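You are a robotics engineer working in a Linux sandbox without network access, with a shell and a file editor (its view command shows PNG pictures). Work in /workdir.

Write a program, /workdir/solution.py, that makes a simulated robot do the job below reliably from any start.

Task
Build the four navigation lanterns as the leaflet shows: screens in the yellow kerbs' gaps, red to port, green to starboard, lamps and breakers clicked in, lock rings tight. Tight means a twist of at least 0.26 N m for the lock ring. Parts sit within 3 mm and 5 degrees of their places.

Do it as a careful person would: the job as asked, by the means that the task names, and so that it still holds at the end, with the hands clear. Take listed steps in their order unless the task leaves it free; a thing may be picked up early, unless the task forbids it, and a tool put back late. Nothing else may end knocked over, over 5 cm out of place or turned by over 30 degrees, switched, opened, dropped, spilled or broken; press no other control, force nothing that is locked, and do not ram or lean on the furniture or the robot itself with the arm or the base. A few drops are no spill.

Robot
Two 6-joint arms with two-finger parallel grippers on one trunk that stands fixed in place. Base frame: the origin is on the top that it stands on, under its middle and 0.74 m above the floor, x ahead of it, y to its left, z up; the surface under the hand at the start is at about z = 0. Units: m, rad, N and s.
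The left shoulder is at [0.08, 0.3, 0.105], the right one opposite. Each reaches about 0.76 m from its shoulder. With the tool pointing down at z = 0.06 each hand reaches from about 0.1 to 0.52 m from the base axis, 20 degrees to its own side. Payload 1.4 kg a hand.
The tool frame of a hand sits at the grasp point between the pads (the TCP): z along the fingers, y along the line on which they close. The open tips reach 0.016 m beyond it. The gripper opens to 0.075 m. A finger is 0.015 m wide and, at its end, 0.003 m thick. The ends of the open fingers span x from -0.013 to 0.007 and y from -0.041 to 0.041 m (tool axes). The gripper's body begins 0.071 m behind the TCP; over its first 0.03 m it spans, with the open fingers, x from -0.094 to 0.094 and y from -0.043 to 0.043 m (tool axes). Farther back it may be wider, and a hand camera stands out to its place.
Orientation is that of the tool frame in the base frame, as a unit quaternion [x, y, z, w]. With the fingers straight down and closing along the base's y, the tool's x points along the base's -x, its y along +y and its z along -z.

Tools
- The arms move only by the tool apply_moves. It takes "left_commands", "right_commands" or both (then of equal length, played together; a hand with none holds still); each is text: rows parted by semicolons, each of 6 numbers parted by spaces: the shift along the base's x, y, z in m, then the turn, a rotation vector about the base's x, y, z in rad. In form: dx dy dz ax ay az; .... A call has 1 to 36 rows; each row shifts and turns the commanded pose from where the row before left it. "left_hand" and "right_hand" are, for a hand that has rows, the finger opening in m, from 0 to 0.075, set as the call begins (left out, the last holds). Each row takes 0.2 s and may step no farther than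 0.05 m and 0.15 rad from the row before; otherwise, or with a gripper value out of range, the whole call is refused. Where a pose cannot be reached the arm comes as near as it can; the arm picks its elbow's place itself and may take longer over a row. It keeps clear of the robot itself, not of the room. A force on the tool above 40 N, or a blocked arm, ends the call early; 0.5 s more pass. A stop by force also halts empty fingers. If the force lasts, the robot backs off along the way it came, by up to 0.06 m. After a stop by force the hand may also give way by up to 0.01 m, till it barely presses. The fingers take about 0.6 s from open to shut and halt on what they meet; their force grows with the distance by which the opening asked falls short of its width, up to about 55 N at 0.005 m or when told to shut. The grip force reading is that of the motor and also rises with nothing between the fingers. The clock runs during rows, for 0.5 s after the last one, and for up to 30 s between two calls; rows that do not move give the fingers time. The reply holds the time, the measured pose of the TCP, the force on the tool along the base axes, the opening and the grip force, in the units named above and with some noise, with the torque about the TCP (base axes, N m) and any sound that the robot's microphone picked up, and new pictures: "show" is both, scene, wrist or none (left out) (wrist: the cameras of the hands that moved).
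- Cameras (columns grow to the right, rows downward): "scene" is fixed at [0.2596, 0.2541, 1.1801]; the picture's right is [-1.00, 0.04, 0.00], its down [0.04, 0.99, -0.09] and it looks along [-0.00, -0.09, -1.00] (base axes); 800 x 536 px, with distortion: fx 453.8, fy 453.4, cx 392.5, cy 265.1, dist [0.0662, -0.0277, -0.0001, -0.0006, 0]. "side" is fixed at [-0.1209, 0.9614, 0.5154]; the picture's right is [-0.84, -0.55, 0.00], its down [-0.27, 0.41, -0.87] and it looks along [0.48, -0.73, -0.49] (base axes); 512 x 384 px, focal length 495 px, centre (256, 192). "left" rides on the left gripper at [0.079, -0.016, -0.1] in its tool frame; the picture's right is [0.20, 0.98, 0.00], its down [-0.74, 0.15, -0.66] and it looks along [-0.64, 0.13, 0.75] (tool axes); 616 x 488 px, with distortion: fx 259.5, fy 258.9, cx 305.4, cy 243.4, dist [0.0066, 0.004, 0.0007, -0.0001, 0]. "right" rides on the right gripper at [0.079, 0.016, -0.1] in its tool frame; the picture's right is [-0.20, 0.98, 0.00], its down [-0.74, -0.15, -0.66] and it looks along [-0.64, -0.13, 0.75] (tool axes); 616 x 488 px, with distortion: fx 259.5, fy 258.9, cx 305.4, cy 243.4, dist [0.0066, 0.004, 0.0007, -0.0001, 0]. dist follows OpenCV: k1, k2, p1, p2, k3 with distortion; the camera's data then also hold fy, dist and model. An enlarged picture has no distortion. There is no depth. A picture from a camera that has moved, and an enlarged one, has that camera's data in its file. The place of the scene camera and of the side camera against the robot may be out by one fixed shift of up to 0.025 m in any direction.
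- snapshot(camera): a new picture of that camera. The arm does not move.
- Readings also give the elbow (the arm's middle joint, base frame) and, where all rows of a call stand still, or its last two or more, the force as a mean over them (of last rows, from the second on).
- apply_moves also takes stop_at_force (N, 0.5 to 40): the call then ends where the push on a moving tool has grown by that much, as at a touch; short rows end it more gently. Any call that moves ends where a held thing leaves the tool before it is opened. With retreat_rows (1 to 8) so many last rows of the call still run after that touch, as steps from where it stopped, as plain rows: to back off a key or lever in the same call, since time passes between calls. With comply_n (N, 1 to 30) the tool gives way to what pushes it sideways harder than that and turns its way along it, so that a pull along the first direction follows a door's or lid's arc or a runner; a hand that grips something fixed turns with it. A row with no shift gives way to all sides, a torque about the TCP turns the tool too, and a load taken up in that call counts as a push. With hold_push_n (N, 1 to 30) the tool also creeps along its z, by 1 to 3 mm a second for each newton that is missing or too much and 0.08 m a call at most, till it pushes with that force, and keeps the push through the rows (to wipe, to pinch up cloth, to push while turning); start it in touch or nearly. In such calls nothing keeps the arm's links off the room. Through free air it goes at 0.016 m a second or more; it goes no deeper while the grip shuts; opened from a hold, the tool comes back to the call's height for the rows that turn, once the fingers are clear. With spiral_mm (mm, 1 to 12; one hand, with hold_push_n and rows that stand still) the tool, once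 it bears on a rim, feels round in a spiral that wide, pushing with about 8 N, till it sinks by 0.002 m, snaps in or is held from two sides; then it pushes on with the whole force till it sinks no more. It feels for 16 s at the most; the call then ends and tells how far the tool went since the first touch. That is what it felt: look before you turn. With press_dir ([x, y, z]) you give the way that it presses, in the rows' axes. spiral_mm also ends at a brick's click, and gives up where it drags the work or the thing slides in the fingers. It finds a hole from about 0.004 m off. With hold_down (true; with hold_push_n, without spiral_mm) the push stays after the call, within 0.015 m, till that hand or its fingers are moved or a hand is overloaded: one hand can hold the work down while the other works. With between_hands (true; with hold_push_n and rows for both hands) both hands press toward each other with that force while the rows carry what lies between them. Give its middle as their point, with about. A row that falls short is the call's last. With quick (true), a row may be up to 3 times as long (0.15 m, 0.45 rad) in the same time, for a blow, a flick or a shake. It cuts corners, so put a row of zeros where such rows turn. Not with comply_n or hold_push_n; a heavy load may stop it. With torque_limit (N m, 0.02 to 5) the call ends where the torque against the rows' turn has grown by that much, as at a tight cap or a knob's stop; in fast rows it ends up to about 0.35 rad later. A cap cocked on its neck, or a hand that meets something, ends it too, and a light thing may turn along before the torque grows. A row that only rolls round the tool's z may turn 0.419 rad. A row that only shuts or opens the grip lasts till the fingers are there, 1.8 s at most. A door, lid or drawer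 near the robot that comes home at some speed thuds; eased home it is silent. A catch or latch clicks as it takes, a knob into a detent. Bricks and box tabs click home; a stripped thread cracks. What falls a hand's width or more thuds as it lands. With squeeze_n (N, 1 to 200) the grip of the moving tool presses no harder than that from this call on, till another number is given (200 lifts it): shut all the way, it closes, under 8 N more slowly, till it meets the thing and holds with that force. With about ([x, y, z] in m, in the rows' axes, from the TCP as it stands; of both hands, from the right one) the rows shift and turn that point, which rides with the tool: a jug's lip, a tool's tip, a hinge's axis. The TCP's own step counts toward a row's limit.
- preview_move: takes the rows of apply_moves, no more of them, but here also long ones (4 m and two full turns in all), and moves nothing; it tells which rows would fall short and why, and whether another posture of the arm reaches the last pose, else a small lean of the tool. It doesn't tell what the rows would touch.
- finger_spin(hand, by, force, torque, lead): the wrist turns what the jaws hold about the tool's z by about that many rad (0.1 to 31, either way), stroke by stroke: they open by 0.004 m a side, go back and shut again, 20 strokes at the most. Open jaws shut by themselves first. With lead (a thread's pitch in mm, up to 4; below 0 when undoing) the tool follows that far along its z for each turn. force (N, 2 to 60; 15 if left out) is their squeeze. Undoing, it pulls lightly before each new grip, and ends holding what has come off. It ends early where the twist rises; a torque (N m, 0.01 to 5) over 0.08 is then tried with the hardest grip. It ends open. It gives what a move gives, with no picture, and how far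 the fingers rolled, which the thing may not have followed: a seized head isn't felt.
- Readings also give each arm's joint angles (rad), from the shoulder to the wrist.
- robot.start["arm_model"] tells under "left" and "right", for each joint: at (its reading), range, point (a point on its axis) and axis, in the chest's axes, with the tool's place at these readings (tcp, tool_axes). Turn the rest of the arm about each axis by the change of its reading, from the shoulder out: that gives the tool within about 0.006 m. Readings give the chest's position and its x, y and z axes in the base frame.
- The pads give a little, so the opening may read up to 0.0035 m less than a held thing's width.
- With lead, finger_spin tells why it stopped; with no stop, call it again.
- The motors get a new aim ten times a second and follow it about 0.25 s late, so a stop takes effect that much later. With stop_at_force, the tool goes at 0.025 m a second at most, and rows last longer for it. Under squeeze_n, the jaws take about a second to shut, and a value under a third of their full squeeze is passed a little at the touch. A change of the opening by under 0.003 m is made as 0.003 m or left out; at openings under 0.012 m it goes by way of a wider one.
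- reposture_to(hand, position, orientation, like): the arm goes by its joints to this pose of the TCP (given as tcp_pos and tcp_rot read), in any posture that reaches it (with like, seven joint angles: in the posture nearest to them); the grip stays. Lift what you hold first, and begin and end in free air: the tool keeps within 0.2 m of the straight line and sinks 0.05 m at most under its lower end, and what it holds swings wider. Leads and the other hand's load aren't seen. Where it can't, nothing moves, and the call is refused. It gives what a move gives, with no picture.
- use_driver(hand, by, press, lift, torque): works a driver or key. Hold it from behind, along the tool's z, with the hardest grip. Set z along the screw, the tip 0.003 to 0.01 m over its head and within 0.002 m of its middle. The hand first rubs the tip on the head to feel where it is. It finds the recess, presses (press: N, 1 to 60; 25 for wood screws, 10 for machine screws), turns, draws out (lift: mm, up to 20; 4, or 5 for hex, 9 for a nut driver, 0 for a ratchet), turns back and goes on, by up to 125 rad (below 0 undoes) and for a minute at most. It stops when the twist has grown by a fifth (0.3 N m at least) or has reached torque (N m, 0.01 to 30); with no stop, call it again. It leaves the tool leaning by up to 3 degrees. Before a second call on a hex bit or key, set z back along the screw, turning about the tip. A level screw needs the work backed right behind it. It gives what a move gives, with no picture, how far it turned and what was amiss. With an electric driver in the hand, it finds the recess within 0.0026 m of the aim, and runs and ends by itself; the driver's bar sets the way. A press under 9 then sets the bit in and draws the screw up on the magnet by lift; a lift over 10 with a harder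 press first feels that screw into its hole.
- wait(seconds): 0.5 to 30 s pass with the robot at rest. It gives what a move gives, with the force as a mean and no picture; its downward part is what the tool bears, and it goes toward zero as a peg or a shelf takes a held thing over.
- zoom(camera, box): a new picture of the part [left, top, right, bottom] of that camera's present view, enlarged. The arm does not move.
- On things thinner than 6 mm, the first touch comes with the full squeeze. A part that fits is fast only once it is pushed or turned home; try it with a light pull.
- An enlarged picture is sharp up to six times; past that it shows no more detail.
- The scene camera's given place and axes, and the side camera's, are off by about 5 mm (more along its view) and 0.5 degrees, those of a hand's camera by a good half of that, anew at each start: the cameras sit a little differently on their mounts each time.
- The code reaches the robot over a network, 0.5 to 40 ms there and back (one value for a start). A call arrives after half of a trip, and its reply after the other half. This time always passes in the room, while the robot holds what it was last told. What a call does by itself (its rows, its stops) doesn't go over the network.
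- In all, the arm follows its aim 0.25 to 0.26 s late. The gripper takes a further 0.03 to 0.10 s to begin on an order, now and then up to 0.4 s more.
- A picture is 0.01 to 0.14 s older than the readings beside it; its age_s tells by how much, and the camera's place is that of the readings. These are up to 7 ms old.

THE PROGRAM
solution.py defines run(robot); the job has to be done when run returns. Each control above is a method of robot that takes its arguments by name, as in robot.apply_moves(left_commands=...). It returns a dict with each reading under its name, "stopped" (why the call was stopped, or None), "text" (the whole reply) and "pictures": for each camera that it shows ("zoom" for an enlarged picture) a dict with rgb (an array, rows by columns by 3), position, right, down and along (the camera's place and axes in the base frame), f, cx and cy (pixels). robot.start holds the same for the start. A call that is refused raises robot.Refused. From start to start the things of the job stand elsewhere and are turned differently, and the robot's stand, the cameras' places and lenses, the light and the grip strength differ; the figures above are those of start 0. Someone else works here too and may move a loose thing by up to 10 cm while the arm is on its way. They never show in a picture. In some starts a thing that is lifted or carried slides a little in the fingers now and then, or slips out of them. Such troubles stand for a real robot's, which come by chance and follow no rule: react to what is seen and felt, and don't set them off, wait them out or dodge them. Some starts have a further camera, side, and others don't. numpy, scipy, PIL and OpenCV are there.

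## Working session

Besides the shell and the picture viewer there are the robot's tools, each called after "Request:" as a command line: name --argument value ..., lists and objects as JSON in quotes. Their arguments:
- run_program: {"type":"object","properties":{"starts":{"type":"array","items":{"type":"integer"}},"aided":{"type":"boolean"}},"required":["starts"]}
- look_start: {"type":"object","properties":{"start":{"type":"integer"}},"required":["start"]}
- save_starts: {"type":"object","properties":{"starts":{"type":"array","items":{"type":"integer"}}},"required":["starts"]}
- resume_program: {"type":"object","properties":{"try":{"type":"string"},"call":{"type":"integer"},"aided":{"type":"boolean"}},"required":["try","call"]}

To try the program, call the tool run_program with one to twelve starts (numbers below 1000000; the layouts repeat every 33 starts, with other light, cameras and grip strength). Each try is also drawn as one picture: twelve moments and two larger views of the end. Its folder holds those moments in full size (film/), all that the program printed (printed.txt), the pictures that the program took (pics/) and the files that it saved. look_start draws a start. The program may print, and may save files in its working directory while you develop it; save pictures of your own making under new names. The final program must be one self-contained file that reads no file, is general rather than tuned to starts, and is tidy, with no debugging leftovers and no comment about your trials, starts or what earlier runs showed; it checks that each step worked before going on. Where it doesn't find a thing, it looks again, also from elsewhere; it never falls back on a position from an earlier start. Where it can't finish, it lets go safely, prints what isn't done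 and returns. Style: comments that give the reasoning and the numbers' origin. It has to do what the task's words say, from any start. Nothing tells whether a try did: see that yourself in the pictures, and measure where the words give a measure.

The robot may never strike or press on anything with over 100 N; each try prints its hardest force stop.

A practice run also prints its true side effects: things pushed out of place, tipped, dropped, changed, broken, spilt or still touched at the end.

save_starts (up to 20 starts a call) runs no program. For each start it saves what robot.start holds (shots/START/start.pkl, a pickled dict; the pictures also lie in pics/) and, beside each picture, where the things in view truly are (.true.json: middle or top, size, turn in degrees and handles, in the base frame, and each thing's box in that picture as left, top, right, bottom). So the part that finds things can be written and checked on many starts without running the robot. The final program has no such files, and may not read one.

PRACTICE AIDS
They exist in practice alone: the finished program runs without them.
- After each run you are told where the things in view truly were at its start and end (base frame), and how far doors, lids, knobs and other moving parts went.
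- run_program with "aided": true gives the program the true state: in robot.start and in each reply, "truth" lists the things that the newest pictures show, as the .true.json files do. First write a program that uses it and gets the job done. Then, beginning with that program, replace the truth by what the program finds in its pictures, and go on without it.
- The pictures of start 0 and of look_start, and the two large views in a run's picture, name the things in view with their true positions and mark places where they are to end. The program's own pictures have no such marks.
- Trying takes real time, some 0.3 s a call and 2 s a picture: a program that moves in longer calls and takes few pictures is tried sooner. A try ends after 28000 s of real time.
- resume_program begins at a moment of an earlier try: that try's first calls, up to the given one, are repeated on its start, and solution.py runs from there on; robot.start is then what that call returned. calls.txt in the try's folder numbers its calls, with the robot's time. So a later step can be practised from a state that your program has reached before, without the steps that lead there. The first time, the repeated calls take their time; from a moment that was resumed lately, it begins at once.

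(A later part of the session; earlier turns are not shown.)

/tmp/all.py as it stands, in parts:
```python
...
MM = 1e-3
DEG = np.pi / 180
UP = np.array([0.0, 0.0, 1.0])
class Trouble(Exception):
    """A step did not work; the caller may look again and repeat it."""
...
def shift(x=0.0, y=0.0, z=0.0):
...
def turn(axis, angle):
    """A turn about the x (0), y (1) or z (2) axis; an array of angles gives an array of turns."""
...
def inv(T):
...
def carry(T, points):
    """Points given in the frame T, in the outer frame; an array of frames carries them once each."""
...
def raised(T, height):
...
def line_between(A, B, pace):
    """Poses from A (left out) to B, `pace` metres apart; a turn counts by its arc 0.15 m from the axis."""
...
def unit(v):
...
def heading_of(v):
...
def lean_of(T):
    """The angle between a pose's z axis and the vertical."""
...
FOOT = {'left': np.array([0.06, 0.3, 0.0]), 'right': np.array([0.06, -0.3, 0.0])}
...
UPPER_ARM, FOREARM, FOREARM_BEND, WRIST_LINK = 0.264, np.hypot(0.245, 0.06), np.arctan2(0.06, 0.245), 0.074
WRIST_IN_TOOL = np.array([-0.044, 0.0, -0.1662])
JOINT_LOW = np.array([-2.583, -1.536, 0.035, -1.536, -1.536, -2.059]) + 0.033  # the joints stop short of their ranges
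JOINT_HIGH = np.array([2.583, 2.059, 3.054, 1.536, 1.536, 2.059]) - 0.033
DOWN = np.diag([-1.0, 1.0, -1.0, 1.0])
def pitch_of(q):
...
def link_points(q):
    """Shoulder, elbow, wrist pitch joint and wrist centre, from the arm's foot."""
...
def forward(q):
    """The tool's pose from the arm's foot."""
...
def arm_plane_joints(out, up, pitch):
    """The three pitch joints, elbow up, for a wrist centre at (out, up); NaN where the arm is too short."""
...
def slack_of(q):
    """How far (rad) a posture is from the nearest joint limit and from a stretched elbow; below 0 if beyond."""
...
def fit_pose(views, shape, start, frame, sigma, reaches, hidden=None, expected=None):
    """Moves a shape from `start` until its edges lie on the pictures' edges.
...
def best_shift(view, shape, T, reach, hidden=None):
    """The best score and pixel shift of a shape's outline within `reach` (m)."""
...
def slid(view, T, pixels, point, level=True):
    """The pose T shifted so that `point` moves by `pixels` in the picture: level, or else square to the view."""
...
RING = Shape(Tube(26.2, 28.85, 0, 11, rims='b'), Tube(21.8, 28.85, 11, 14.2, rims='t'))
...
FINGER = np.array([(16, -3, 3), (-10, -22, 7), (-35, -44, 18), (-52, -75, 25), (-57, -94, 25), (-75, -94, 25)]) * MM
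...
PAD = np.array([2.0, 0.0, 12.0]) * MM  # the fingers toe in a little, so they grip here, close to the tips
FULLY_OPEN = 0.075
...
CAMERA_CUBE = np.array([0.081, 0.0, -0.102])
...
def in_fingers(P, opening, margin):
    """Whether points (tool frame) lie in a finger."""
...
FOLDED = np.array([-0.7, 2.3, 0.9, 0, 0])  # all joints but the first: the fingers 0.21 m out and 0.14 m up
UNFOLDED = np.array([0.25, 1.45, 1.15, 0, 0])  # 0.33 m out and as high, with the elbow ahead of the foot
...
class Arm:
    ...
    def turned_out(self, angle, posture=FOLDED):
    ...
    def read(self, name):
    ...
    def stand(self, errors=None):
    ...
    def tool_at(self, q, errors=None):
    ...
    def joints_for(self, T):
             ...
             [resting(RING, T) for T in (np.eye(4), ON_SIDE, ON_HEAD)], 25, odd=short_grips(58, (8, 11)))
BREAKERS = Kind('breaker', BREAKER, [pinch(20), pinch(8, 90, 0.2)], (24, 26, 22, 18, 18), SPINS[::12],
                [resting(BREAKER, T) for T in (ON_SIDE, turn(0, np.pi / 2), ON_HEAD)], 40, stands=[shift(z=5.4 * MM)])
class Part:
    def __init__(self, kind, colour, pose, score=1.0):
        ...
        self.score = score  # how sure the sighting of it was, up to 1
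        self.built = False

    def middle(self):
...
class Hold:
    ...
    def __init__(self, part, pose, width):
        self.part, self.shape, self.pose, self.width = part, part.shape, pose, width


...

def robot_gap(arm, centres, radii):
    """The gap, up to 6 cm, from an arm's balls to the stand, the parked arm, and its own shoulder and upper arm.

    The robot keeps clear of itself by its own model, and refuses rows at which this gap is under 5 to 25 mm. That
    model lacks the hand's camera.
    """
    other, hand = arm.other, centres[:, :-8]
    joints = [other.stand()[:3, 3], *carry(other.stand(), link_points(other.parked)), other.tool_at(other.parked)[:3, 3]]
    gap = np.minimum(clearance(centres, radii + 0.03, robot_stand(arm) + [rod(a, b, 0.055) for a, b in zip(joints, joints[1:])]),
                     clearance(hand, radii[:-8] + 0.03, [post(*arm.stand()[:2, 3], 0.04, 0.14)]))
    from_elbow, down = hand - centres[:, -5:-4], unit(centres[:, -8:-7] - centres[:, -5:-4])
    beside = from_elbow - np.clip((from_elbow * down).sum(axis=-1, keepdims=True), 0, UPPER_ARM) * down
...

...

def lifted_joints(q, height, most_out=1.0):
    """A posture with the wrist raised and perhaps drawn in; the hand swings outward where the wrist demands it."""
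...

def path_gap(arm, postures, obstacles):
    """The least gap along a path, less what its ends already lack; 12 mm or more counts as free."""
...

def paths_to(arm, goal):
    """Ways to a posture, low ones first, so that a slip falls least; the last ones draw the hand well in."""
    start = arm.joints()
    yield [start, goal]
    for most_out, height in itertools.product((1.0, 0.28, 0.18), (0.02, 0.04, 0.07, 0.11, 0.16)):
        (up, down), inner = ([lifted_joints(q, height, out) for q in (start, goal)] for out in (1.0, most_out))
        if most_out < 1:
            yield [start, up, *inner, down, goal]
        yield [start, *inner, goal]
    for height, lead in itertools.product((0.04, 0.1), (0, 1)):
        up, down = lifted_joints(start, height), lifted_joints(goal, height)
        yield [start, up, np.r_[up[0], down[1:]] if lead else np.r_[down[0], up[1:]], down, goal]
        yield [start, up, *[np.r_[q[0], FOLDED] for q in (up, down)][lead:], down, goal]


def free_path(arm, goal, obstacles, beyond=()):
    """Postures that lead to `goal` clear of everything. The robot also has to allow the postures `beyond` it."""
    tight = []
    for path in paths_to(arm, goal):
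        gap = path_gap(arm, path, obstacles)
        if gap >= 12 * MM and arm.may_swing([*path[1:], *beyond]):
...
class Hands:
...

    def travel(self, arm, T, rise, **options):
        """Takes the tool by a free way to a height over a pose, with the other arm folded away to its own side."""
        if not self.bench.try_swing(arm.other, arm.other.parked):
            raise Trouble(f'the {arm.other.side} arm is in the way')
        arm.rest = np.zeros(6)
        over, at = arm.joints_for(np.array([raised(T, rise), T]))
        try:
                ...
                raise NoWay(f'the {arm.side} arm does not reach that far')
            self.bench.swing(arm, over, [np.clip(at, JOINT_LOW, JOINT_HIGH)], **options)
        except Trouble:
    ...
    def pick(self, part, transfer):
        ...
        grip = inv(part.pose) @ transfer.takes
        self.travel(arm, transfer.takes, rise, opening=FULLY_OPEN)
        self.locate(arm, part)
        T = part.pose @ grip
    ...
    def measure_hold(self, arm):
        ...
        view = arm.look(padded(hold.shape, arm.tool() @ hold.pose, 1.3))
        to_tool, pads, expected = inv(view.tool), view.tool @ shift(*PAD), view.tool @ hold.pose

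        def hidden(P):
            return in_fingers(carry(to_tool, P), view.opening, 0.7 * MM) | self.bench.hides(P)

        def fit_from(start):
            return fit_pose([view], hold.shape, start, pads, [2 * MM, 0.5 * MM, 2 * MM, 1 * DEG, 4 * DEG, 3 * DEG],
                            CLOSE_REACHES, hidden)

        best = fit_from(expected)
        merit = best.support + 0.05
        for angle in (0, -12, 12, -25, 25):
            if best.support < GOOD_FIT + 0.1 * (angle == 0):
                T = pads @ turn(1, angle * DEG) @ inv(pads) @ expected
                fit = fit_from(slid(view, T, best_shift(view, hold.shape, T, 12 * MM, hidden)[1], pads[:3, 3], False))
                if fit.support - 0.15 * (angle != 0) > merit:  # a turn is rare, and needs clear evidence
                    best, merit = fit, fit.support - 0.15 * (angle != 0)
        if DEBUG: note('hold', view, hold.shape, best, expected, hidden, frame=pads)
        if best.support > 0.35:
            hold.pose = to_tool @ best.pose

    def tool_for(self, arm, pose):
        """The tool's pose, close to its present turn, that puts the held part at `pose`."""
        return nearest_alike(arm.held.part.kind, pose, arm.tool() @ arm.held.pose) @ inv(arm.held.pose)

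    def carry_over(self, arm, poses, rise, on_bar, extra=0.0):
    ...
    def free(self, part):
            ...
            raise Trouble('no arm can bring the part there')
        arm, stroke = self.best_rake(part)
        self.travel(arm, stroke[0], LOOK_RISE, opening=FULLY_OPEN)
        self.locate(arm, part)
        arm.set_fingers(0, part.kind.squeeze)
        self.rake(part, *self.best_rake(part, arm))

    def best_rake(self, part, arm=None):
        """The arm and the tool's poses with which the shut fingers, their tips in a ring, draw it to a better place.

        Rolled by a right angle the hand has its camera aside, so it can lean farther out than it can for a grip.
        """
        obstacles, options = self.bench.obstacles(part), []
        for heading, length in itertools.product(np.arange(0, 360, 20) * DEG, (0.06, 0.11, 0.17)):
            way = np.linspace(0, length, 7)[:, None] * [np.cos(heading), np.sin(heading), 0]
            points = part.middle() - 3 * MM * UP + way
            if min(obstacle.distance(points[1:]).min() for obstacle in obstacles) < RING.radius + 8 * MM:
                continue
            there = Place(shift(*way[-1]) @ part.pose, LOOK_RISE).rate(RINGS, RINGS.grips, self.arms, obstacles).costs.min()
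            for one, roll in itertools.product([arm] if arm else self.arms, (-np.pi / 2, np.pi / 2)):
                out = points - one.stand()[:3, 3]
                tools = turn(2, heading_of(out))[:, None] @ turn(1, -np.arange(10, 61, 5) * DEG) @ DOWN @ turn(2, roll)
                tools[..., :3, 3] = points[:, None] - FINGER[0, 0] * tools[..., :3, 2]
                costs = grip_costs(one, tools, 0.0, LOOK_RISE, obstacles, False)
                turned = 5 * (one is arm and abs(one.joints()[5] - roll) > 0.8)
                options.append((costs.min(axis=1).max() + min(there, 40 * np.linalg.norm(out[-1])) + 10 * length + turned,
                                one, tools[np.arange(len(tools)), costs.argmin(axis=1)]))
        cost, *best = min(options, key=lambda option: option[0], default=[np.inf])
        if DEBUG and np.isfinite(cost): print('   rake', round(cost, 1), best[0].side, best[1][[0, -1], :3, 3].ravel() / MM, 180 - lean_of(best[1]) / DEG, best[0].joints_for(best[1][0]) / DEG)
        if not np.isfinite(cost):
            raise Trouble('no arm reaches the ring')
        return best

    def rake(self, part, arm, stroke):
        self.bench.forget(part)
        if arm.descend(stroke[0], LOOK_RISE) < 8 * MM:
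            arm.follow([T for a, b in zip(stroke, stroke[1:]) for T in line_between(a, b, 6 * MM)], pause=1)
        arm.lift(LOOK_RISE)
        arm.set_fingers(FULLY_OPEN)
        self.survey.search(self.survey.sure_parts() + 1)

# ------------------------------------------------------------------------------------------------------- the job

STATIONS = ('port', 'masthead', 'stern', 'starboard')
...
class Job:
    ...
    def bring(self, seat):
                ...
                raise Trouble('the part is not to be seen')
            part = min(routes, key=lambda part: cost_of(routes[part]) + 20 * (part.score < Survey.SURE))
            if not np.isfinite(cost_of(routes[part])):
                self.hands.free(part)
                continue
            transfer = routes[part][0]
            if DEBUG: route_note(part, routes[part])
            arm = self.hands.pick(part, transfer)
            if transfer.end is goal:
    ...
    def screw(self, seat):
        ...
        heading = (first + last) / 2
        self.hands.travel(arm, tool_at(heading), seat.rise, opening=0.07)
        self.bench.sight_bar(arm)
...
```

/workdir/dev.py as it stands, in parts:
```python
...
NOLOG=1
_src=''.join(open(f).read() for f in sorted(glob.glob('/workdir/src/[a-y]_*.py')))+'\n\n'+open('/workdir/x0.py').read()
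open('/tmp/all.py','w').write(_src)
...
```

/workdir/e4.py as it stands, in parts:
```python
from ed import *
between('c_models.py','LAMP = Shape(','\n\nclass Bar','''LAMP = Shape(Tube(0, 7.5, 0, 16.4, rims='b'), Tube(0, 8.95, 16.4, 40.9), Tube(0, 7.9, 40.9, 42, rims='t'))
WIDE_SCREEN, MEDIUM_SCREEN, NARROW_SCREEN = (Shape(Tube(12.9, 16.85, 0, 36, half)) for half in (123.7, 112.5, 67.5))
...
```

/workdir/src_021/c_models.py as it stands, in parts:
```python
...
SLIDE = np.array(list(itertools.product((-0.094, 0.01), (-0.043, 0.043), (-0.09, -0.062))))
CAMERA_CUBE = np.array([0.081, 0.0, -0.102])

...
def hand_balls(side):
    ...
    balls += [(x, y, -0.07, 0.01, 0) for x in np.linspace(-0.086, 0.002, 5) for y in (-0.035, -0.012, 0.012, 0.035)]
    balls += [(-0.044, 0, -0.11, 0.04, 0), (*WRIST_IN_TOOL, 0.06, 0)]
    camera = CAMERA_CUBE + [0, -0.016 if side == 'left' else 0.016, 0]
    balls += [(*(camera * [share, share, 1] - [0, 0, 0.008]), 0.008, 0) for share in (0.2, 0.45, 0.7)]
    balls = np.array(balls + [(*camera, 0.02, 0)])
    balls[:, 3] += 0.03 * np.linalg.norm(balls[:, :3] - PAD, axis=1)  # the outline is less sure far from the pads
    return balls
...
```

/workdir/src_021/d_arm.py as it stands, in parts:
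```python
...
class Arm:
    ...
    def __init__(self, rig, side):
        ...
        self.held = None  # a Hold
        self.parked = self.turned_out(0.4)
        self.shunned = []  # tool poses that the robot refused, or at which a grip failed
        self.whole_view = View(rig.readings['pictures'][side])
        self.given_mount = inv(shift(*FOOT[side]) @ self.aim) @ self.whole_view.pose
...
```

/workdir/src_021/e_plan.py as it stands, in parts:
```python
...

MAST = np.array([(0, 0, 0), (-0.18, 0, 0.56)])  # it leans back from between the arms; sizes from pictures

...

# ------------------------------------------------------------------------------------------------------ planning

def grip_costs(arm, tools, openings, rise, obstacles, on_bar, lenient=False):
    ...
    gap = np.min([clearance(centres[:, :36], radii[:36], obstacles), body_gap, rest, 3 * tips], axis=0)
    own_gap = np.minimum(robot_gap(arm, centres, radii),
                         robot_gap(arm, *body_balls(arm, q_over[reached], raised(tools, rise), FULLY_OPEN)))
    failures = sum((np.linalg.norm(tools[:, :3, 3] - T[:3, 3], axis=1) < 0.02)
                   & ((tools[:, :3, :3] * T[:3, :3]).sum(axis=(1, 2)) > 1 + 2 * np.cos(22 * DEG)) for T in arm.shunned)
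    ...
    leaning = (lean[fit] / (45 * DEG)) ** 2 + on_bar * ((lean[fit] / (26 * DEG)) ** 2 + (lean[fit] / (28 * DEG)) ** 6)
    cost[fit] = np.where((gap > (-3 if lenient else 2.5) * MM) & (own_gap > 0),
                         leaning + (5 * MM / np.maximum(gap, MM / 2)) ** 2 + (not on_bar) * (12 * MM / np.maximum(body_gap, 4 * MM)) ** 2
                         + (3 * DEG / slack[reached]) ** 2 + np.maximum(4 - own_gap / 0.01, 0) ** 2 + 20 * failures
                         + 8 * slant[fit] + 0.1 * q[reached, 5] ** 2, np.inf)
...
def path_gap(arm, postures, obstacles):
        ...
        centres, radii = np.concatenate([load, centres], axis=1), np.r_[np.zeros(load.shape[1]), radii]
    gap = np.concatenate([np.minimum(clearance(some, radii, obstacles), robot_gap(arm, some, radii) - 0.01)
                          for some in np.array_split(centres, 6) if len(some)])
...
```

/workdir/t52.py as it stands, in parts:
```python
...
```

```bash
cd /workdir && cat > ed.py <<'E'
import os
def _p(path):
    if os.path.exists(path) and not os.path.isdir(path): return path
    return '/workdir/src/'+path+('' if path.endswith('.py') else '.py')
def sub(path,old,new):
    path=_p(path);s=open(path).read(); assert s.count(old)==1,(path,old,s.count(old)); open(path,'w').write(s.replace(old,new))
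def between(path,a,b,new):
    path=_p(path);s=open(path).read(); assert s.count(a)==1,(path,a,s.count(a)); i=s.index(a); j=len(s) if b is None else s.index(b,i); open(path,'w').write(s[:i]+new+s[j:])
E
python - <<'E'
from ed import *
sub('c_models',"CAMERA_CUBE = np.array([0.081, 0.0, -0.102])","CAMERA_CUBE = np.array([0.088, 0.02, -0.109])  # of the right hand; the left one's is mirrored")
sub('c_models','''    balls += [(-0.044, 0, -0.11, 0.04, 0), (*WRIST_IN_TOOL, 0.06, 0)]
    camera = CAMERA_CUBE + [0, -0.016 if side == 'left' else 0.016, 0]
    balls += [(*(camera * [share, share, 1] - [0, 0, 0.008]), 0.008, 0) for share in (0.2, 0.45, 0.7)]
    balls = np.array(balls + [(*camera, 0.02, 0)])
''','''    balls += [(-0.044, 0, -0.11, 0.038, 0), (*WRIST_IN_TOOL, 0.05, 0)]
    camera = CAMERA_CUBE * [1, -1 if side == 'left' else 1, 1]
    balls += [(*camera * [share, share, 1], 0.008, 0) for share in (0.2, 0.45, 0.7)]
    balls = np.array(balls + [(*camera, 0.017, 0)])
''')
between('e_plan','MAST = np.array','# ------------------------------------------------------------------------------------------------------ planning','''# The robot keeps clear of itself by an outline of its own. These sizes are fitted to what preview_move refuses.
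MAST = np.array([(0.03, 0, 0), (-0.184, 0, 0.56)])  # it leans back from between the arms


def trunk_of(arm):
    return shift(*(arm.stand()[:3, 3] + arm.other.stand()[:3, 3]) / 2 - [FOOT[arm.side][0], 0, 0])


def robot_stand(arm):
    """The mast with its foot, and the boxes round the arms' foot plates."""
    trunk = trunk_of(arm)
    return [rod(*carry(trunk, MAST), 0.028), post(*trunk[:2, 3], 0.053, 0.056),
            *(Prism(one.stand(), 0.036, 0.106, 0, -0.05, 0.063) for one in (arm, arm.other))]


def upper_arm_distance(P, shoulder, elbow, foot):
    """From some points to an upper arm: a rod 20 mm behind the line of its joints, thicker at the shoulder."""
    along = unit(elbow - shoulder)
    P = P - shoulder - 0.02 * np.cross(along, unit(np.cross(UP, shoulder - foot)))
    way = np.clip((P * along).sum(axis=-1, keepdims=True), 0, UPPER_ARM)
    return np.linalg.norm(P - way * along, axis=-1) - np.interp(way[..., 0], [0, 0.1], [0.067, 0.054])


def robot_gap(arm, centres, radii, berths=None):
    """The gap, good to 6 mm and up to 6 cm, from an arm's balls to the rest of the robot.

    The other arm is parked, or else stands in the best of some postures.
    """
    radii = radii - np.minimum(0.6 * radii, 0.009)  # the robot's outline of the hand has no allowance
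    elbow = centres[:, -5:-4]
    own = upper_arm_distance(centres[:, :-8], (4 * centres[:, -8:-7] - elbow) / 3, elbow, arm.stand()[:3, 3]) - radii[:-8]
    gap = np.full(len(centres), -np.inf)
    for q in [arm.other.parked] if berths is None else berths:
        near = gap < 0
        joints = [*carry(arm.other.stand(), link_points(q)), arm.other.tool_at(q)[:3, 3]]
        links = [rod(a, b, radius) for a, b, radius in zip(joints, joints[1:], (0.062, 0.055, 0.055, 0.07))]
        gap[near] = np.maximum(gap[near], clearance(centres[near], radii + 0.03, links))
    gap = np.minimum(gap, clearance(centres, radii + 0.03, robot_stand(arm)))
    return np.minimum(0.03 + gap, own.min(axis=1, initial=1))


''')
E
python t52.py
```

```text
own 0.075 [-16.3  -8.1  -4.8  -2.5   0.0   2.6   3.8   6.0]
own 0.02 [-13.1  -8.2  -5.1  -2.8  -0.1   2.4   3.6   6.4]
mast 0.075 [-16.8  -9.3  -4.5  -1.7   1.5   5.2  11.1  22.0]
mast 0.02 [-17.1 -11.0  -4.7  -1.3   2.7   9.2  22.7  37.1]
other 0.075 [-64.4 -38.3 -22.2  -9.5   0.5   7.9  13.6  27.3]
```

```bash
cd /workdir && python - <<'E'
from ed import *
sub('e_plan','''    own_gap = np.minimum(robot_gap(arm, centres, radii),
                         robot_gap(arm, *body_balls(arm, q_over[reached], raised(tools, rise), FULLY_OPEN)))
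''','''    own_gap = np.minimum(*(robot_gap(arm, some, radii, arm.other.berths) for some in
                           (centres, body_balls(arm, q_over[reached], raised(tools, rise), openings)[0])))
''')
sub('e_plan',"(own_gap > 0),","(own_gap > (0 if lenient else 4) * MM),")
sub('e_plan',"np.maximum(4 - own_gap / 0.01, 0) ** 2","np.maximum(4 - own_gap / 0.007, 0) ** 2")
sub('e_plan',"robot_gap(arm, some, radii) - 0.01)","robot_gap(arm, some, radii) - 4 * MM)")
sub('d_arm',"        self.parked = self.turned_out(0.4)\n","        self.parked = self.turned_out(0.4)\n        self.berths = [self.parked]  # the postures in which it can wait, the usual one first\n")
E
cat > t53.py <<'E'
from t51 import *
def true_near(s,xy):
    t=min(load_true(s%33),key=lambda t:np.linalg.norm(np.array(t['centre'][:2])*1000-xy));return true_part(t)
def hard(s,xy):
    job=run_job(f'runs/021_start{s}');p=near(job,xy);b=job.bench
    if s==85: p.pose=shift(.004,-.005)@true_near(s,xy).pose
    for a in job.arms:
        a.parked=next(q for q in map(a.turned_out,(1,.8,.6,.4)) if b.has_room(a,q));a.berths=[a.parked];a.reading=a.aim=forward(a.parked)
    return job,p
CASES=((81,(7,160)),(85,(145,337)),(108,(41,-167)),(80,(-30,-157)),(80,(765,226)),(80,(718,421)),(81,(779,-224)))
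def explain(job,p,ai,rise,n=2):
    arm=job.arms[ai];g=np.r_[p.kind.grips,p.kind.odd_grips].view(np.recarray);obs=job.bench.obstacles(p)
    tools=((p.pose@p.kind.symmetries)[None]@g.pose[:,None]);op=np.broadcast_to(g.opening[:,None],tools.shape[:2]).ravel();db=np.broadcast_to(g.doubt[:,None],tools.shape[:2]).ravel();tools=tools.reshape(-1,4,4)
    ok=(np.abs(tools[:,2,1])<.28)&(lean_of(tools)>105*DEG);tools,op,db=tools[ok],op[ok],db[ok]
    q=arm.joints_for(tools);qo=arm.joints_for(raised(tools,rise));sl=np.minimum(slack_of(q),slack_of(qo))/DEG;ok=sl>-3
    if not ok.any(): return
    tools,op,db,q,qo,sl=(a[ok] for a in(tools,op,db,q,qo,sl))
    c,r=body_balls(arm,q,tools,op);ab=c[...,2]-r;B=arm.other.berths
    G=np.c_[sl,clearance(c,r,obs)/MM,ab[:,:16].min(1)/MM,ab[:,16:].min(1)/MM,robot_gap(arm,c,r,B)/MM,robot_gap(arm,*body_balls(arm,qo,raised(tools,rise),op),B)/MM]
    m=(G/[1.2,2.5,.83,2.5,5,5]).min(axis=1)
    for i in np.argsort(-m)[:n]:
        print('    ','LR'[ai],'slack,obs,tips,rest,own,over',G[i],'lean',round(180-lean_of(tools[i])/DEG),'open',round(op[i]/MM),'doubt',round(db[i],1),'q',q[i]/DEG)
if __name__=='__main__':
  for s,xy in CASES:
    job,p=hard(s,xy);b=job.bench
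    if p.kind is not LAMPS: b.parts=[o for o in b.parts if o is p or (o.kind is RINGS or o.kind is BREAKERS)]
    for a in job.arms: a.berths+=[q for q in (a.turned_out(2.3,UNFOLDED),a.turned_out(1.7,UNFOLDED)) if b.has_room(a,q)]
    pl=job.hands.place_of(p,b.obstacles(p));print(s,p,p.middle()/MM,round(heading_of(p.pose[:3,2])/DEG),pl.rise,pl.costs.min(axis=1),[len(a.berths) for a in job.arms])
    for ai in(0,1): explain(job,p,ai,.016)
E
python t53.py
```

```text
81 white lamp [  7.0 160.9   8.8] -45 0.035 [7.6 inf] [1, 3]
     L slack,obs,tips,rest,own,over [24.8 29.6  4.1 18.4 16.8 18.1] lean 6 open 47 doubt 5.2 q [-101.8   -9.6  138.6   57.1   -3.3   17.5]
     L slack,obs,tips,rest,own,over [11.7 30.0  4.1 18.4 14.4 14.1] lean 6 open 47 doubt 5.2 q [-134.5  -18.3  144.6   57.5    3.1  -45.6]
     R slack,obs,tips,rest,own,over [22.0  6.7  2.3 14.4  5.7  0.1] lean 40 open 25 doubt 1.6 q [91.7 27.2 98.9 16.8 26.2 35.8]
     R slack,obs,tips,rest,own,over [17.1  6.6  2.3 14.0 -1.5  0.1] lean 42 open 38 doubt 2.9 q [88.9 35.7 84.4 36.7 38.9 63.0]
85 white lamp [149.0 332.0   8.8] -68 0.035 [10.3  inf] [1, 3]
     L slack,obs,tips,rest,own,over [18.8 30.0  2.6 10.2 14.2 18.4] lean 30 open 47 doubt 5.2 q [ 48.8   4.0 139.6  62.9  -9.5  21.5]
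     L slack,obs,tips,rest,own,over [20.2 30.0  2.9 12.3 12.7 12.5] lean 24 open 47 doubt 5.2 q [ 47.0  -2.9 142.1  61.4  -8.2  23.9]
     R slack,obs,tips,rest,own,over [ 0.9  0.5 -2.4  4.4  2.4  0.9] lean 33 open 38 doubt 2.9 q [  70.7   66.9   37.6   51.4   24.2 -113.6]
     R slack,obs,tips,rest,own,over [ 11.8  24.1  -2.8  -6.5 -15.5 -15.6] lean 55 open 38 doubt 2.9 q [74.6 52.4 68.1  7.5 21.4 -0.6]
108 green lens [  41.7 -167.4   25.0] 0 0.035 [9.2 2.8] [3, 1]
     L slack,obs,tips,rest,own,over [29.4 14.9 37.4 24.1 21.7 21.6] lean 54 open 56 doubt 3.5 q [-83.5  11.4 121.3  -5.6 -31.2 -20.5]
     L slack,obs,tips,rest,own,over [28.9 14.2 31.4 23.2 21.7 21.6] lean 52 open 56 doubt 3.5 q [-84.0  12.5 119.8  -3.4 -30.1 -21.1]
     R slack,obs,tips,rest,own,over [10.5 30.0 39.6 51.6 23.4 22.8] lean 15 open 56 doubt 0.8 q [ 92.8  -2.2 126.8  71.7   0.9  -3.7]
     R slack,obs,tips,rest,own,over [10.5 30.0 39.6 51.6 23.2 22.5] lean 15 open 49 doubt 1.6 q [ 92.8  -2.2 126.8  71.7   0.9  -3.7]
80 black lock ring [ -30.0 -157.6    7.1] 0 0.035 [inf 0.6] [3, 1]
     L slack,obs,tips,rest,own,over [22.7 30.0  4.7 17.7 12.9 12.4] lean 34 open 72 doubt 3.5 q [-92.6  24.1 101.3  30.6 -24.5 -34.6]
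     L slack,obs,tips,rest,own,over [24.2 30.0  4.6 17.0 13.3 12.2] lean 38 open 72 doubt 3.5 q [-91.4  22.3 105.6  25.0 -27.5 -34.3]
     R slack,obs,tips,rest,own,over [15.7 30.0  5.0 20.6 39.0 42.7] lean 0 open 72 doubt 0.8 q [130.4 -11.7 138.8  53.9  -0.9  52.0]
     R slack,obs,tips,rest,own,over [18.1 30.0  5.0 20.6 34.2 38.8] lean 0 open 65 doubt 1.6 q [128.0  -9.7 137.2  53.6  -0.8  39.5]
80 black lock ring [767.2 219.8   7.1] 0 0.016 [inf inf] [3, 1]
     L slack,obs,tips,rest,own,over [ -1.7  13.1   4.4 -19.3  41.2  40.9] lean 58 open 72 doubt 3.5 q [ -3.0  73.0  30.6  22.0 -11.3  -4.7]
     L slack,obs,tips,rest,own,over [ -0.6  30.0   4.4 -19.3  41.7  41.7] lean 58 open 72 doubt 3.5 q [-6.6 71.9 33.0 20.4  4.5  5.2]
80 black lock ring [720.6 415.3   7.1] 0 0.016 [inf inf] [3, 1]
     L slack,obs,tips,rest,own,over [ 1.3 14.8  4.4  1.4 45.1 45.1] lean 50 open 72 doubt 2.5 q [ 9.8 66.2 38.6 28.4  3.0  4.9]
     L slack,obs,tips,rest,own,over [ 2.7 10.9  4.4  1.4 46.4 46.5] lean 50 open 72 doubt 3.5 q [ 9.8 64.3 42.3 26.6  3.0  4.9]
81 green lens [ 783.3 -242.7   25.0] 0 0.035 [inf 5.2] [1, 3]
     R slack,obs,tips,rest,own,over [ 4.3 21.2 37.4 13.7 49.0 49.2] lean 58 open 56 doubt 3.5 q [ 7.9 60.2 47.2  9.2 -7.5 -3.8]
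     R slack,obs,tips,rest,own,over [ 4.3 19.9 37.5  8.5 48.5 48.6] lean 60 open 57 doubt 1.5 q [ 7.9 61.2 46.8  6.5 -7.6 -3.6]
```

```bash
cd /workdir && python - <<'E'
from ed import *
# no berths
sub('d_arm',"        self.berths = [self.parked]  # the postures in which it can wait, the usual one first\n","")
between('e_plan','def robot_gap(','# ------------------------------------------------------------------------------------------------------ planning','''def robot_gap(arm, centres, radii):
    """The gap, good to 6 mm and up to 6 cm, from an arm's balls to its upper arm, the stand and the parked arm."""
    radii = radii - np.minimum(0.6 * radii, 0.009)  # the robot's outline of the hand has no allowance
    other, elbow = arm.other, centres[:, -5:-4]
    own = upper_arm_distance(centres[:, :-8], (4 * centres[:, -8:-7] - elbow) / 3, elbow, arm.stand()[:3, 3]) - radii[:-8]
    joints = [*carry(other.stand(), link_points(other.parked)), other.tool_at(other.parked)[:3, 3]]
    links = [rod(a, b, radius) for a, b, radius in zip(joints, joints[1:], (0.062, 0.055, 0.055, 0.07))]
    return np.minimum(0.03 + clearance(centres, radii + 0.03, robot_stand(arm) + links), own.min(axis=1, initial=1))


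''')
sub('e_plan',"robot_gap(arm, some, radii, arm.other.berths)","robot_gap(arm, some, radii)")
between('e_plan','def lifted_joints','def path_gap','''def lifted_joints(q, height, span=(0, 1)):
    """A posture with the wrist raised and within a span from the foot; the hand swings outward where it has to."""
    wrist = link_points(q)[3]
    out = np.hypot(wrist[0], wrist[1])
    for swing, inward in itertools.product(np.arange(0, 1.6, 0.05), np.arange(0, 0.12, 0.02)):
        nearer = np.clip(max(out - inward, min(0.2, out)), *span)
        lifted = np.r_[q[0], arm_plane_joints(nearer, wrist[2] + height, pitch_of(q) - swing), q[4:]]
        if slack_of(lifted) > min(slack_of(q), 2 * DEG) - 1e-6:
            return lifted
    return q


''')
between('e_plan','def paths_to','def free_path','''def paths_to(arm, goal):
    """Ways to a posture, low ones first, so that a slip falls least; later ones go farther in or out, or at random."""
    start = arm.joints()
    yield [start, goal]
    for span, height in itertools.product(((0, 1), (0.22, 1), (0, 0.28), (0, 0.18)), (0.02, 0.04, 0.07, 0.11, 0.16)):
        (up, down), between = ([lifted_joints(q, height, one) for q in (start, goal)] for one in ((0, 1), span))
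        if span[1] < 1:
            yield [start, up, *between, down, goal]
        yield [start, *between, goal]
    for height, lead in itertools.product((0.04, 0.1), (0, 1)):
        up, down = lifted_joints(start, height), lifted_joints(goal, height)
        yield [start, up, np.r_[up[0], down[1:]] if lead else np.r_[down[0], up[1:]], down, goal]
        yield [start, up, *[np.r_[q[0], FOLDED] for q in (up, down)][lead:], down, goal]
    for noise in np.random.default_rng(0).normal(0, [0.25, 0.15, 0.15, 0.2, 0.2, 0.4], (80, 2, 6)):
        between = np.array([lifted_joints(q, 0.06, (0.18, 0.35)) for q in (start, goal)]) + noise
        if slack_of(between).min() > 2 * DEG:
            yield [start, *between, goal]


''')
sub('h_hands','''    def travel(self, arm, T, rise, **options):
        """Takes the tool by a free way to a height over a pose, with the other arm folded away to its own side."""
''','''    def travel(self, arm, T, rise, opening=None):
        """Takes the tool by a free way to a height over a pose, with the other arm folded away to its own side."""
''')
sub('h_hands','''        arm.rest = np.zeros(6)
        over, at''','''        if opening not in (None, arm.opening):  # first, since the robot judges a way by the fingers as they are
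            arm.set_fingers(opening)
        arm.rest = np.zeros(6)
        over, at''')
sub('h_hands',"[np.clip(at, JOINT_LOW, JOINT_HIGH)], **options)","[np.clip(at, JOINT_LOW, JOINT_HIGH)])")
sub('h_hands','''        self.travel(arm, transfer.takes, rise, opening=FULLY_OPEN)
''','''        tools = np.array([transfer.takes, raised(transfer.takes, rise)])
        roomy = robot_gap(arm, *body_balls(arm, arm.joints_for(tools), tools, FULLY_OPEN)).min() > 0.025
        self.travel(arm, transfer.takes, rise, FULLY_OPEN if roomy else transfer.grip.opening)  # wide ones hide least
''')
between('h_hands','        arm, stroke = self.best_rake(part)','    def best_rake','''        arm, stroke = self.best_rake(part)
        self.travel(arm, stroke[0], LEAST_RISE, FULLY_OPEN)
        self.locate(arm, part)
        arm.set_fingers(0, part.kind.squeeze)
        self.rake(part, *self.best_rake(part, arm))

''')
between('h_hands','    def best_rake',None,'''    def best_rake(self, part, arm=None):
        """The arm and the tool's poses with which the shut fingers, their tips in a ring, draw it to a better place.

        Rolled by a right angle the hand has its camera aside, so it can lean farther out than it can for a grip. At
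        the very end of the reach the tips stop short of the ring's middle, and the fingers lie on its near wall.
        """
        obstacles, options = self.bench.obstacles(part), []
        for heading, length in itertools.product(np.arange(0, 360, 20) * DEG, (0.08, 0.13, 0.18)):
            way = np.linspace(0, length, 7)[:, None] * [np.cos(heading), np.sin(heading), 0]
            if min(obstacle.distance(part.middle() + way[1:]).min() for obstacle in obstacles) < RING.radius + 8 * MM:
                continue
            there = Place(shift(*way[-1]) @ part.pose, LOOK_RISE).rate(RINGS, RINGS.grips, self.arms, obstacles).costs.min()
            for one, roll, short in itertools.product([arm] if arm else self.arms, (-np.pi / 2, np.pi / 2), (0, 9, 18)):
                out = (part.middle() + way - one.stand()[:3, 3]) * [1, 1, 0]
                points = part.middle() + way - short * MM * unit(out) + (0.3 * short - 2) * MM * UP
                tools = turn(2, heading_of(out))[:, None] @ turn(1, -np.arange(10, 67, 4) * DEG) @ DOWN @ turn(2, roll)
                tools[..., :3, 3] = points[:, None] - FINGER[0, 0] * tools[..., :3, 2]
                costs = grip_costs(one, tools, 0.0, LEAST_RISE, obstacles, False, lenient=one is arm)
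                turned = 20 * (one is arm and abs(one.joints()[5] - roll) > 0.8)
                options.append((costs.min(axis=1).max() + min(there, 40 * np.linalg.norm(out[-1])) + 10 * length + turned
                                + short / 4, one, tools[np.arange(len(tools)), costs.argmin(axis=1)]))
        cost, *best = min(options, key=lambda option: option[0], default=[np.inf])
        if DEBUG and np.isfinite(cost): print('   rake', round(cost, 1), best[0].side, best[1][[0, -1], :3, 3].ravel() / MM, 180 - lean_of(best[1]) / DEG, best[0].joints_for(best[1][0]) / DEG)
        if not np.isfinite(cost):
            raise Trouble('no arm reaches the ring')
        return best

    def rake(self, part, arm, stroke):
        self.bench.forget(part)
        stroke = raised(stroke, -2 * MM)  # so that the fingers bear on the ring with a newton or so
        if arm.descend(stroke[0], LEAST_RISE) < 10 * MM:
            arm.follow([T for a, b in zip(stroke, stroke[1:]) for T in line_between(a, b, 6 * MM)], pause=1)
        arm.lift(LOOK_RISE)
        arm.set_fingers(FULLY_OPEN)
        self.survey.search(self.survey.sure_parts() + 1)
''')
sub('i_job',"self.hands.travel(arm, tool_at(heading), seat.rise, opening=0.07)","self.hands.travel(arm, tool_at(heading), seat.rise, 0.07)")
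sub('i_job','''            part = min(routes, key=lambda part: cost_of(routes[part]) + 20 * (part.score < Survey.SURE))
            if not np.isfinite(cost_of(routes[part])):
                self.hands.free(part)
                continue
''','''            part = min(routes, key=lambda part: cost_of(routes[part]) + 20 * (part.score < Survey.SURE))
            if not np.isfinite(cost_of(routes[part])):
                part = min(routes, key=lambda part: part.tried)
                part.tried += 1
                self.hands.free(part)
                continue
''')
sub('e_plan',"        self.built = False\n","        self.built, self.tried = False, 0  # how often it was tried to bring it within reach\n")
sub('e_plan',"[pinch(20), pinch(8, 90, 0.2)]","[pinch(20), pinch(8, 90, 2)]")
sub('e_plan',"BREAKERS = Kind(","# Held by its flat faces, a breaker is seen edge on, which tells little of how it sits in the fingers.\nBREAKERS = Kind(")
sub('e_plan',"self.part, self.shape, self.pose, self.width = part, part.shape, pose, width","self.part, self.shape, self.pose, self.width = part, part.shape, pose, width\n        self.taken = pose  # where it was when it was last known to have moved")
between('h_hands','        to_tool, pads, expected = inv(view.tool)','    def tool_for','''        to_tool, pads, expected = inv(view.tool), view.tool @ shift(*PAD), view.tool @ hold.pose
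        upright = pads @ turn(1, np.arctan2(-pads[2, 0], -pads[2, 2]))  # a part slides up or down, if at all

        def hidden(P):
            return in_fingers(carry(to_tool, P), view.opening, 0.7 * MM) | self.bench.hides(P)

        def fit_from(start, about):
            return fit_pose([view], hold.shape, start, upright, [1.5 * MM, 0.5 * MM, 2.5 * MM, 1.5 * DEG, 4 * DEG, 3 * DEG],
                            CLOSE_REACHES, hidden, about)

        # A picture tells little along its line of sight, so one fit built on another would drift along it.
        best = fit_from(expected, view.tool @ hold.taken)
        merit = best.support + 0.05
        for angle in (0, -12, 12, -25, 25):
            if best.support < GOOD_FIT + 0.1 * (angle == 0):
                T = pads @ turn(1, angle * DEG) @ inv(pads) @ expected
                T = slid(view, T, best_shift(view, hold.shape, T, 12 * MM, hidden)[1], pads[:3, 3], False)
                fit = fit_from(T, T)
                if fit.support - 0.15 * (angle != 0) > max(merit, 0.35):  # a turn is rare, and needs clear evidence
                    best, merit, hold.taken = fit, fit.support - 0.15 * (angle != 0), to_tool @ T
        if DEBUG: note('hold', view, hold.shape, best, expected, hidden, frame=pads)
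        if best.support > 0.35:
            hold.pose = to_tool @ best.pose

''')
E
python - <<'E'
import sys;sys.path.insert(0,'/workdir')
from dev import *
for a in (0,20,-45):
    pads=turn(2,.7)@turn(1,a*DEG)@DOWN;u=pads@turn(1,np.arctan2(-pads[2,0],-pads[2,2]));print(u[:3,2]*10)
E
cd /workdir; sed -i 's/;a.berths=\[a.parked\]//; s/;B=arm.other.berths//; s/,r,B)/,r)/; s/,op),B)/,op))/; /a.berths+=/d; s/,\[len(a.berths) for a in job.arms\]//' t53.py
cat > t54.py <<'E'
from t53 import *
for s,xy in CASES:
    job,p=hard(s,xy);b=job.bench;H=job.hands;t0=time.process_time()
    if p.kind is not LAMPS: b.parts=[o for o in b.parts if o is p or (o.kind is RINGS or o.kind is BREAKERS)]
    seat=[x for x in job.seats if x.kind is p.kind][3];r=H.route(p,Place(b.bar@seat.on_bar,seat.rise,True));print(s,end='');route_note(p,r)
    if not np.isfinite(cost_of(r)):
        for dx in(0,.01,.01,.01,.01):
            p.pose=shift(dx)@p.pose
            try: H.best_rake(p)
            except Trouble as e: print(e)
        continue
    t=r[0];a=job.arms[t.arm];n=[0];a.may_swing=lambda g:(print('   path',len(g)-1,round(path_gap(a,[a.joints(),*g[:-1]],b.obstacles())/MM,1)),True)[1]
    try:
        print('   q',a.joints_for(t.takes)/DEG);H.travel(a,t.takes,t.start.rise,t.grip.opening);b.forget(p);a.held=Hold(p,inv(t.takes)@p.pose,t.grip.width)
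        a.may_swing=lambda g:(print('   path',len(g)-1),True)[1];H.carry_over(a,t.end.pose@p.kind.symmetries,t.end.rise,t.end.on_bar)
    except Trouble as e: print(e)
    print('  ',round(time.process_time()-t0),'s')
E
python t54.py
```

```text
[  0.0   0.0 -10.0]
[  0.0   0.0 -10.0]
[ -0.0  -0.0 -10.0]
81   white lamp 0.80 [  7.0 160.9   8.8] [('L', 20, 20, 18, 1.6, 16.8, 224, 196), ('R', 45, 45, 18, 0.0, 11.0, 243, -248), ('R', 6, 6, 18, 0.0, 7.8, 511, -264)]
   q [-81.4  -1.3 137.5  60.8 -13.7  37.2]
   path 1 13.0
   path 3
   7 s
85   white lamp 0.52 [149.0 332.0   8.8] [('L', 35, 5, 42, 0.5, 20.2, 135, 106), ('R', 45, 45, 18, 0.0, 12.1, 432, -246), ('R', 6, 6, 18, 0.0, 7.0, 326, -295)]
   q [ 23.7  14.9 131.7  67.2   1.4   1.2]
   path 3 13.0
   path 1
   5 s
108   green lens 0.75 [  41.7 -167.4   25.0] [('R', 8, 8, 42, 0.0, 11.0, 334, 12)]
   q [ 88.0  -9.2 133.4  65.0   2.0 -14.0]
   path 1 13.0
   path 1
   0 s
80   black lock ring 0.90 [ -30.0 -157.6    7.1] [('R', 8, 8, 58, 0.0, 9.4, 318, 50)]
   q [127.7  -0.0 131.0  57.5  -3.9  24.6]
   path 5 13.6
   path 5
   1 s
80   black lock ring 0.93 [767.2 219.8   7.1] [('L', 0, 0, 58, 0.0, 999.0, 318, 50)]
   rake 6.8 left [753.7 221.1  13.6 637.2 176.9  19.0] [58.0 54.0 46.0 42.0 38.0 34.0 30.0] [-0.8 68.6 49.4  7.1 -5.2 89.1]
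   rake 7.7 left [763.7 221.1  13.6 646.3 177.0  18.4] [58.0 54.0 50.0 46.0 42.0 38.0 34.0] [-0.8 72.5 41.5 11.1 -5.1 89.1]
   rake 10.4 left [764.8 222.0  16.3 602.5 161.9  22.2] [58.0 54.0 46.0 42.0 34.0 30.0 26.0] [-0.8 72.7 40.4 12.0 -5.1 89.1]
   rake 12.2 left [774.2 222.0  15.3 612.5 161.8  22.2] [62.0 58.0 50.0 42.0 38.0 30.0 26.0] [-0.7 74.5 40.3  6.2 -5.3 89.4]
   rake 13.5 left [775.3 222.8  18.0 613.7 163.7  24.9] [62.0 58.0 50.0 42.0 38.0 30.0 26.0] [-0.7 74.8 39.3  7.0 -5.3 89.4]
80   black lock ring 0.91 [720.6 415.3   7.1] [('L', 0, 0, 58, 0.0, 999.0, 318, 50)]
   rake 5.9 left [709.3 413.3  16.2 615.0 331.4  19.9] [46.0 42.0 38.0 34.0 30.0 26.0 22.0] [  6.3  63.3  50.1  23.9   2.1 -85.4]
   rake 6.3 left [718.5 413.1  15.4 624.0 331.3  19.5] [50.0 46.0 42.0 38.0 34.0 30.0 26.0] [  6.1  63.4  52.8  16.9   2.3 -85.7]
   rake 6.5 left [728.5 413.2  15.4 611.5 369.9  19.5] [50.0 46.0 42.0 38.0 34.0 30.0 26.0] [  6.1  67.0  45.8  20.3   2.2 -85.7]
   rake 6.7 left [737.8 413.1  14.5 577.6 353.3  20.6] [54.0 46.0 42.0 34.0 26.0 22.0 14.0] [  5.9  67.6  48.0  13.6   2.4 -86.0]
   rake 7.7 left [747.2 413.0  13.6 586.5 353.2  20.3] [58.0 50.0 42.0 34.0 30.0 26.0 18.0] [  5.8  68.8  49.0   7.3   2.5 -86.3]
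81   green lens 0.96 [ 783.3 -242.7   25.0] [('R', 60, 60, 41, 1.5, 16.6, 422, -387), ('R', 14, 14, 42, 0.0, 7.5, 511, -264)]
   q [ 7.9 61.2 46.8  6.5 -7.6 -3.6]
   path 1 13.0
   path 1
   3 s
```

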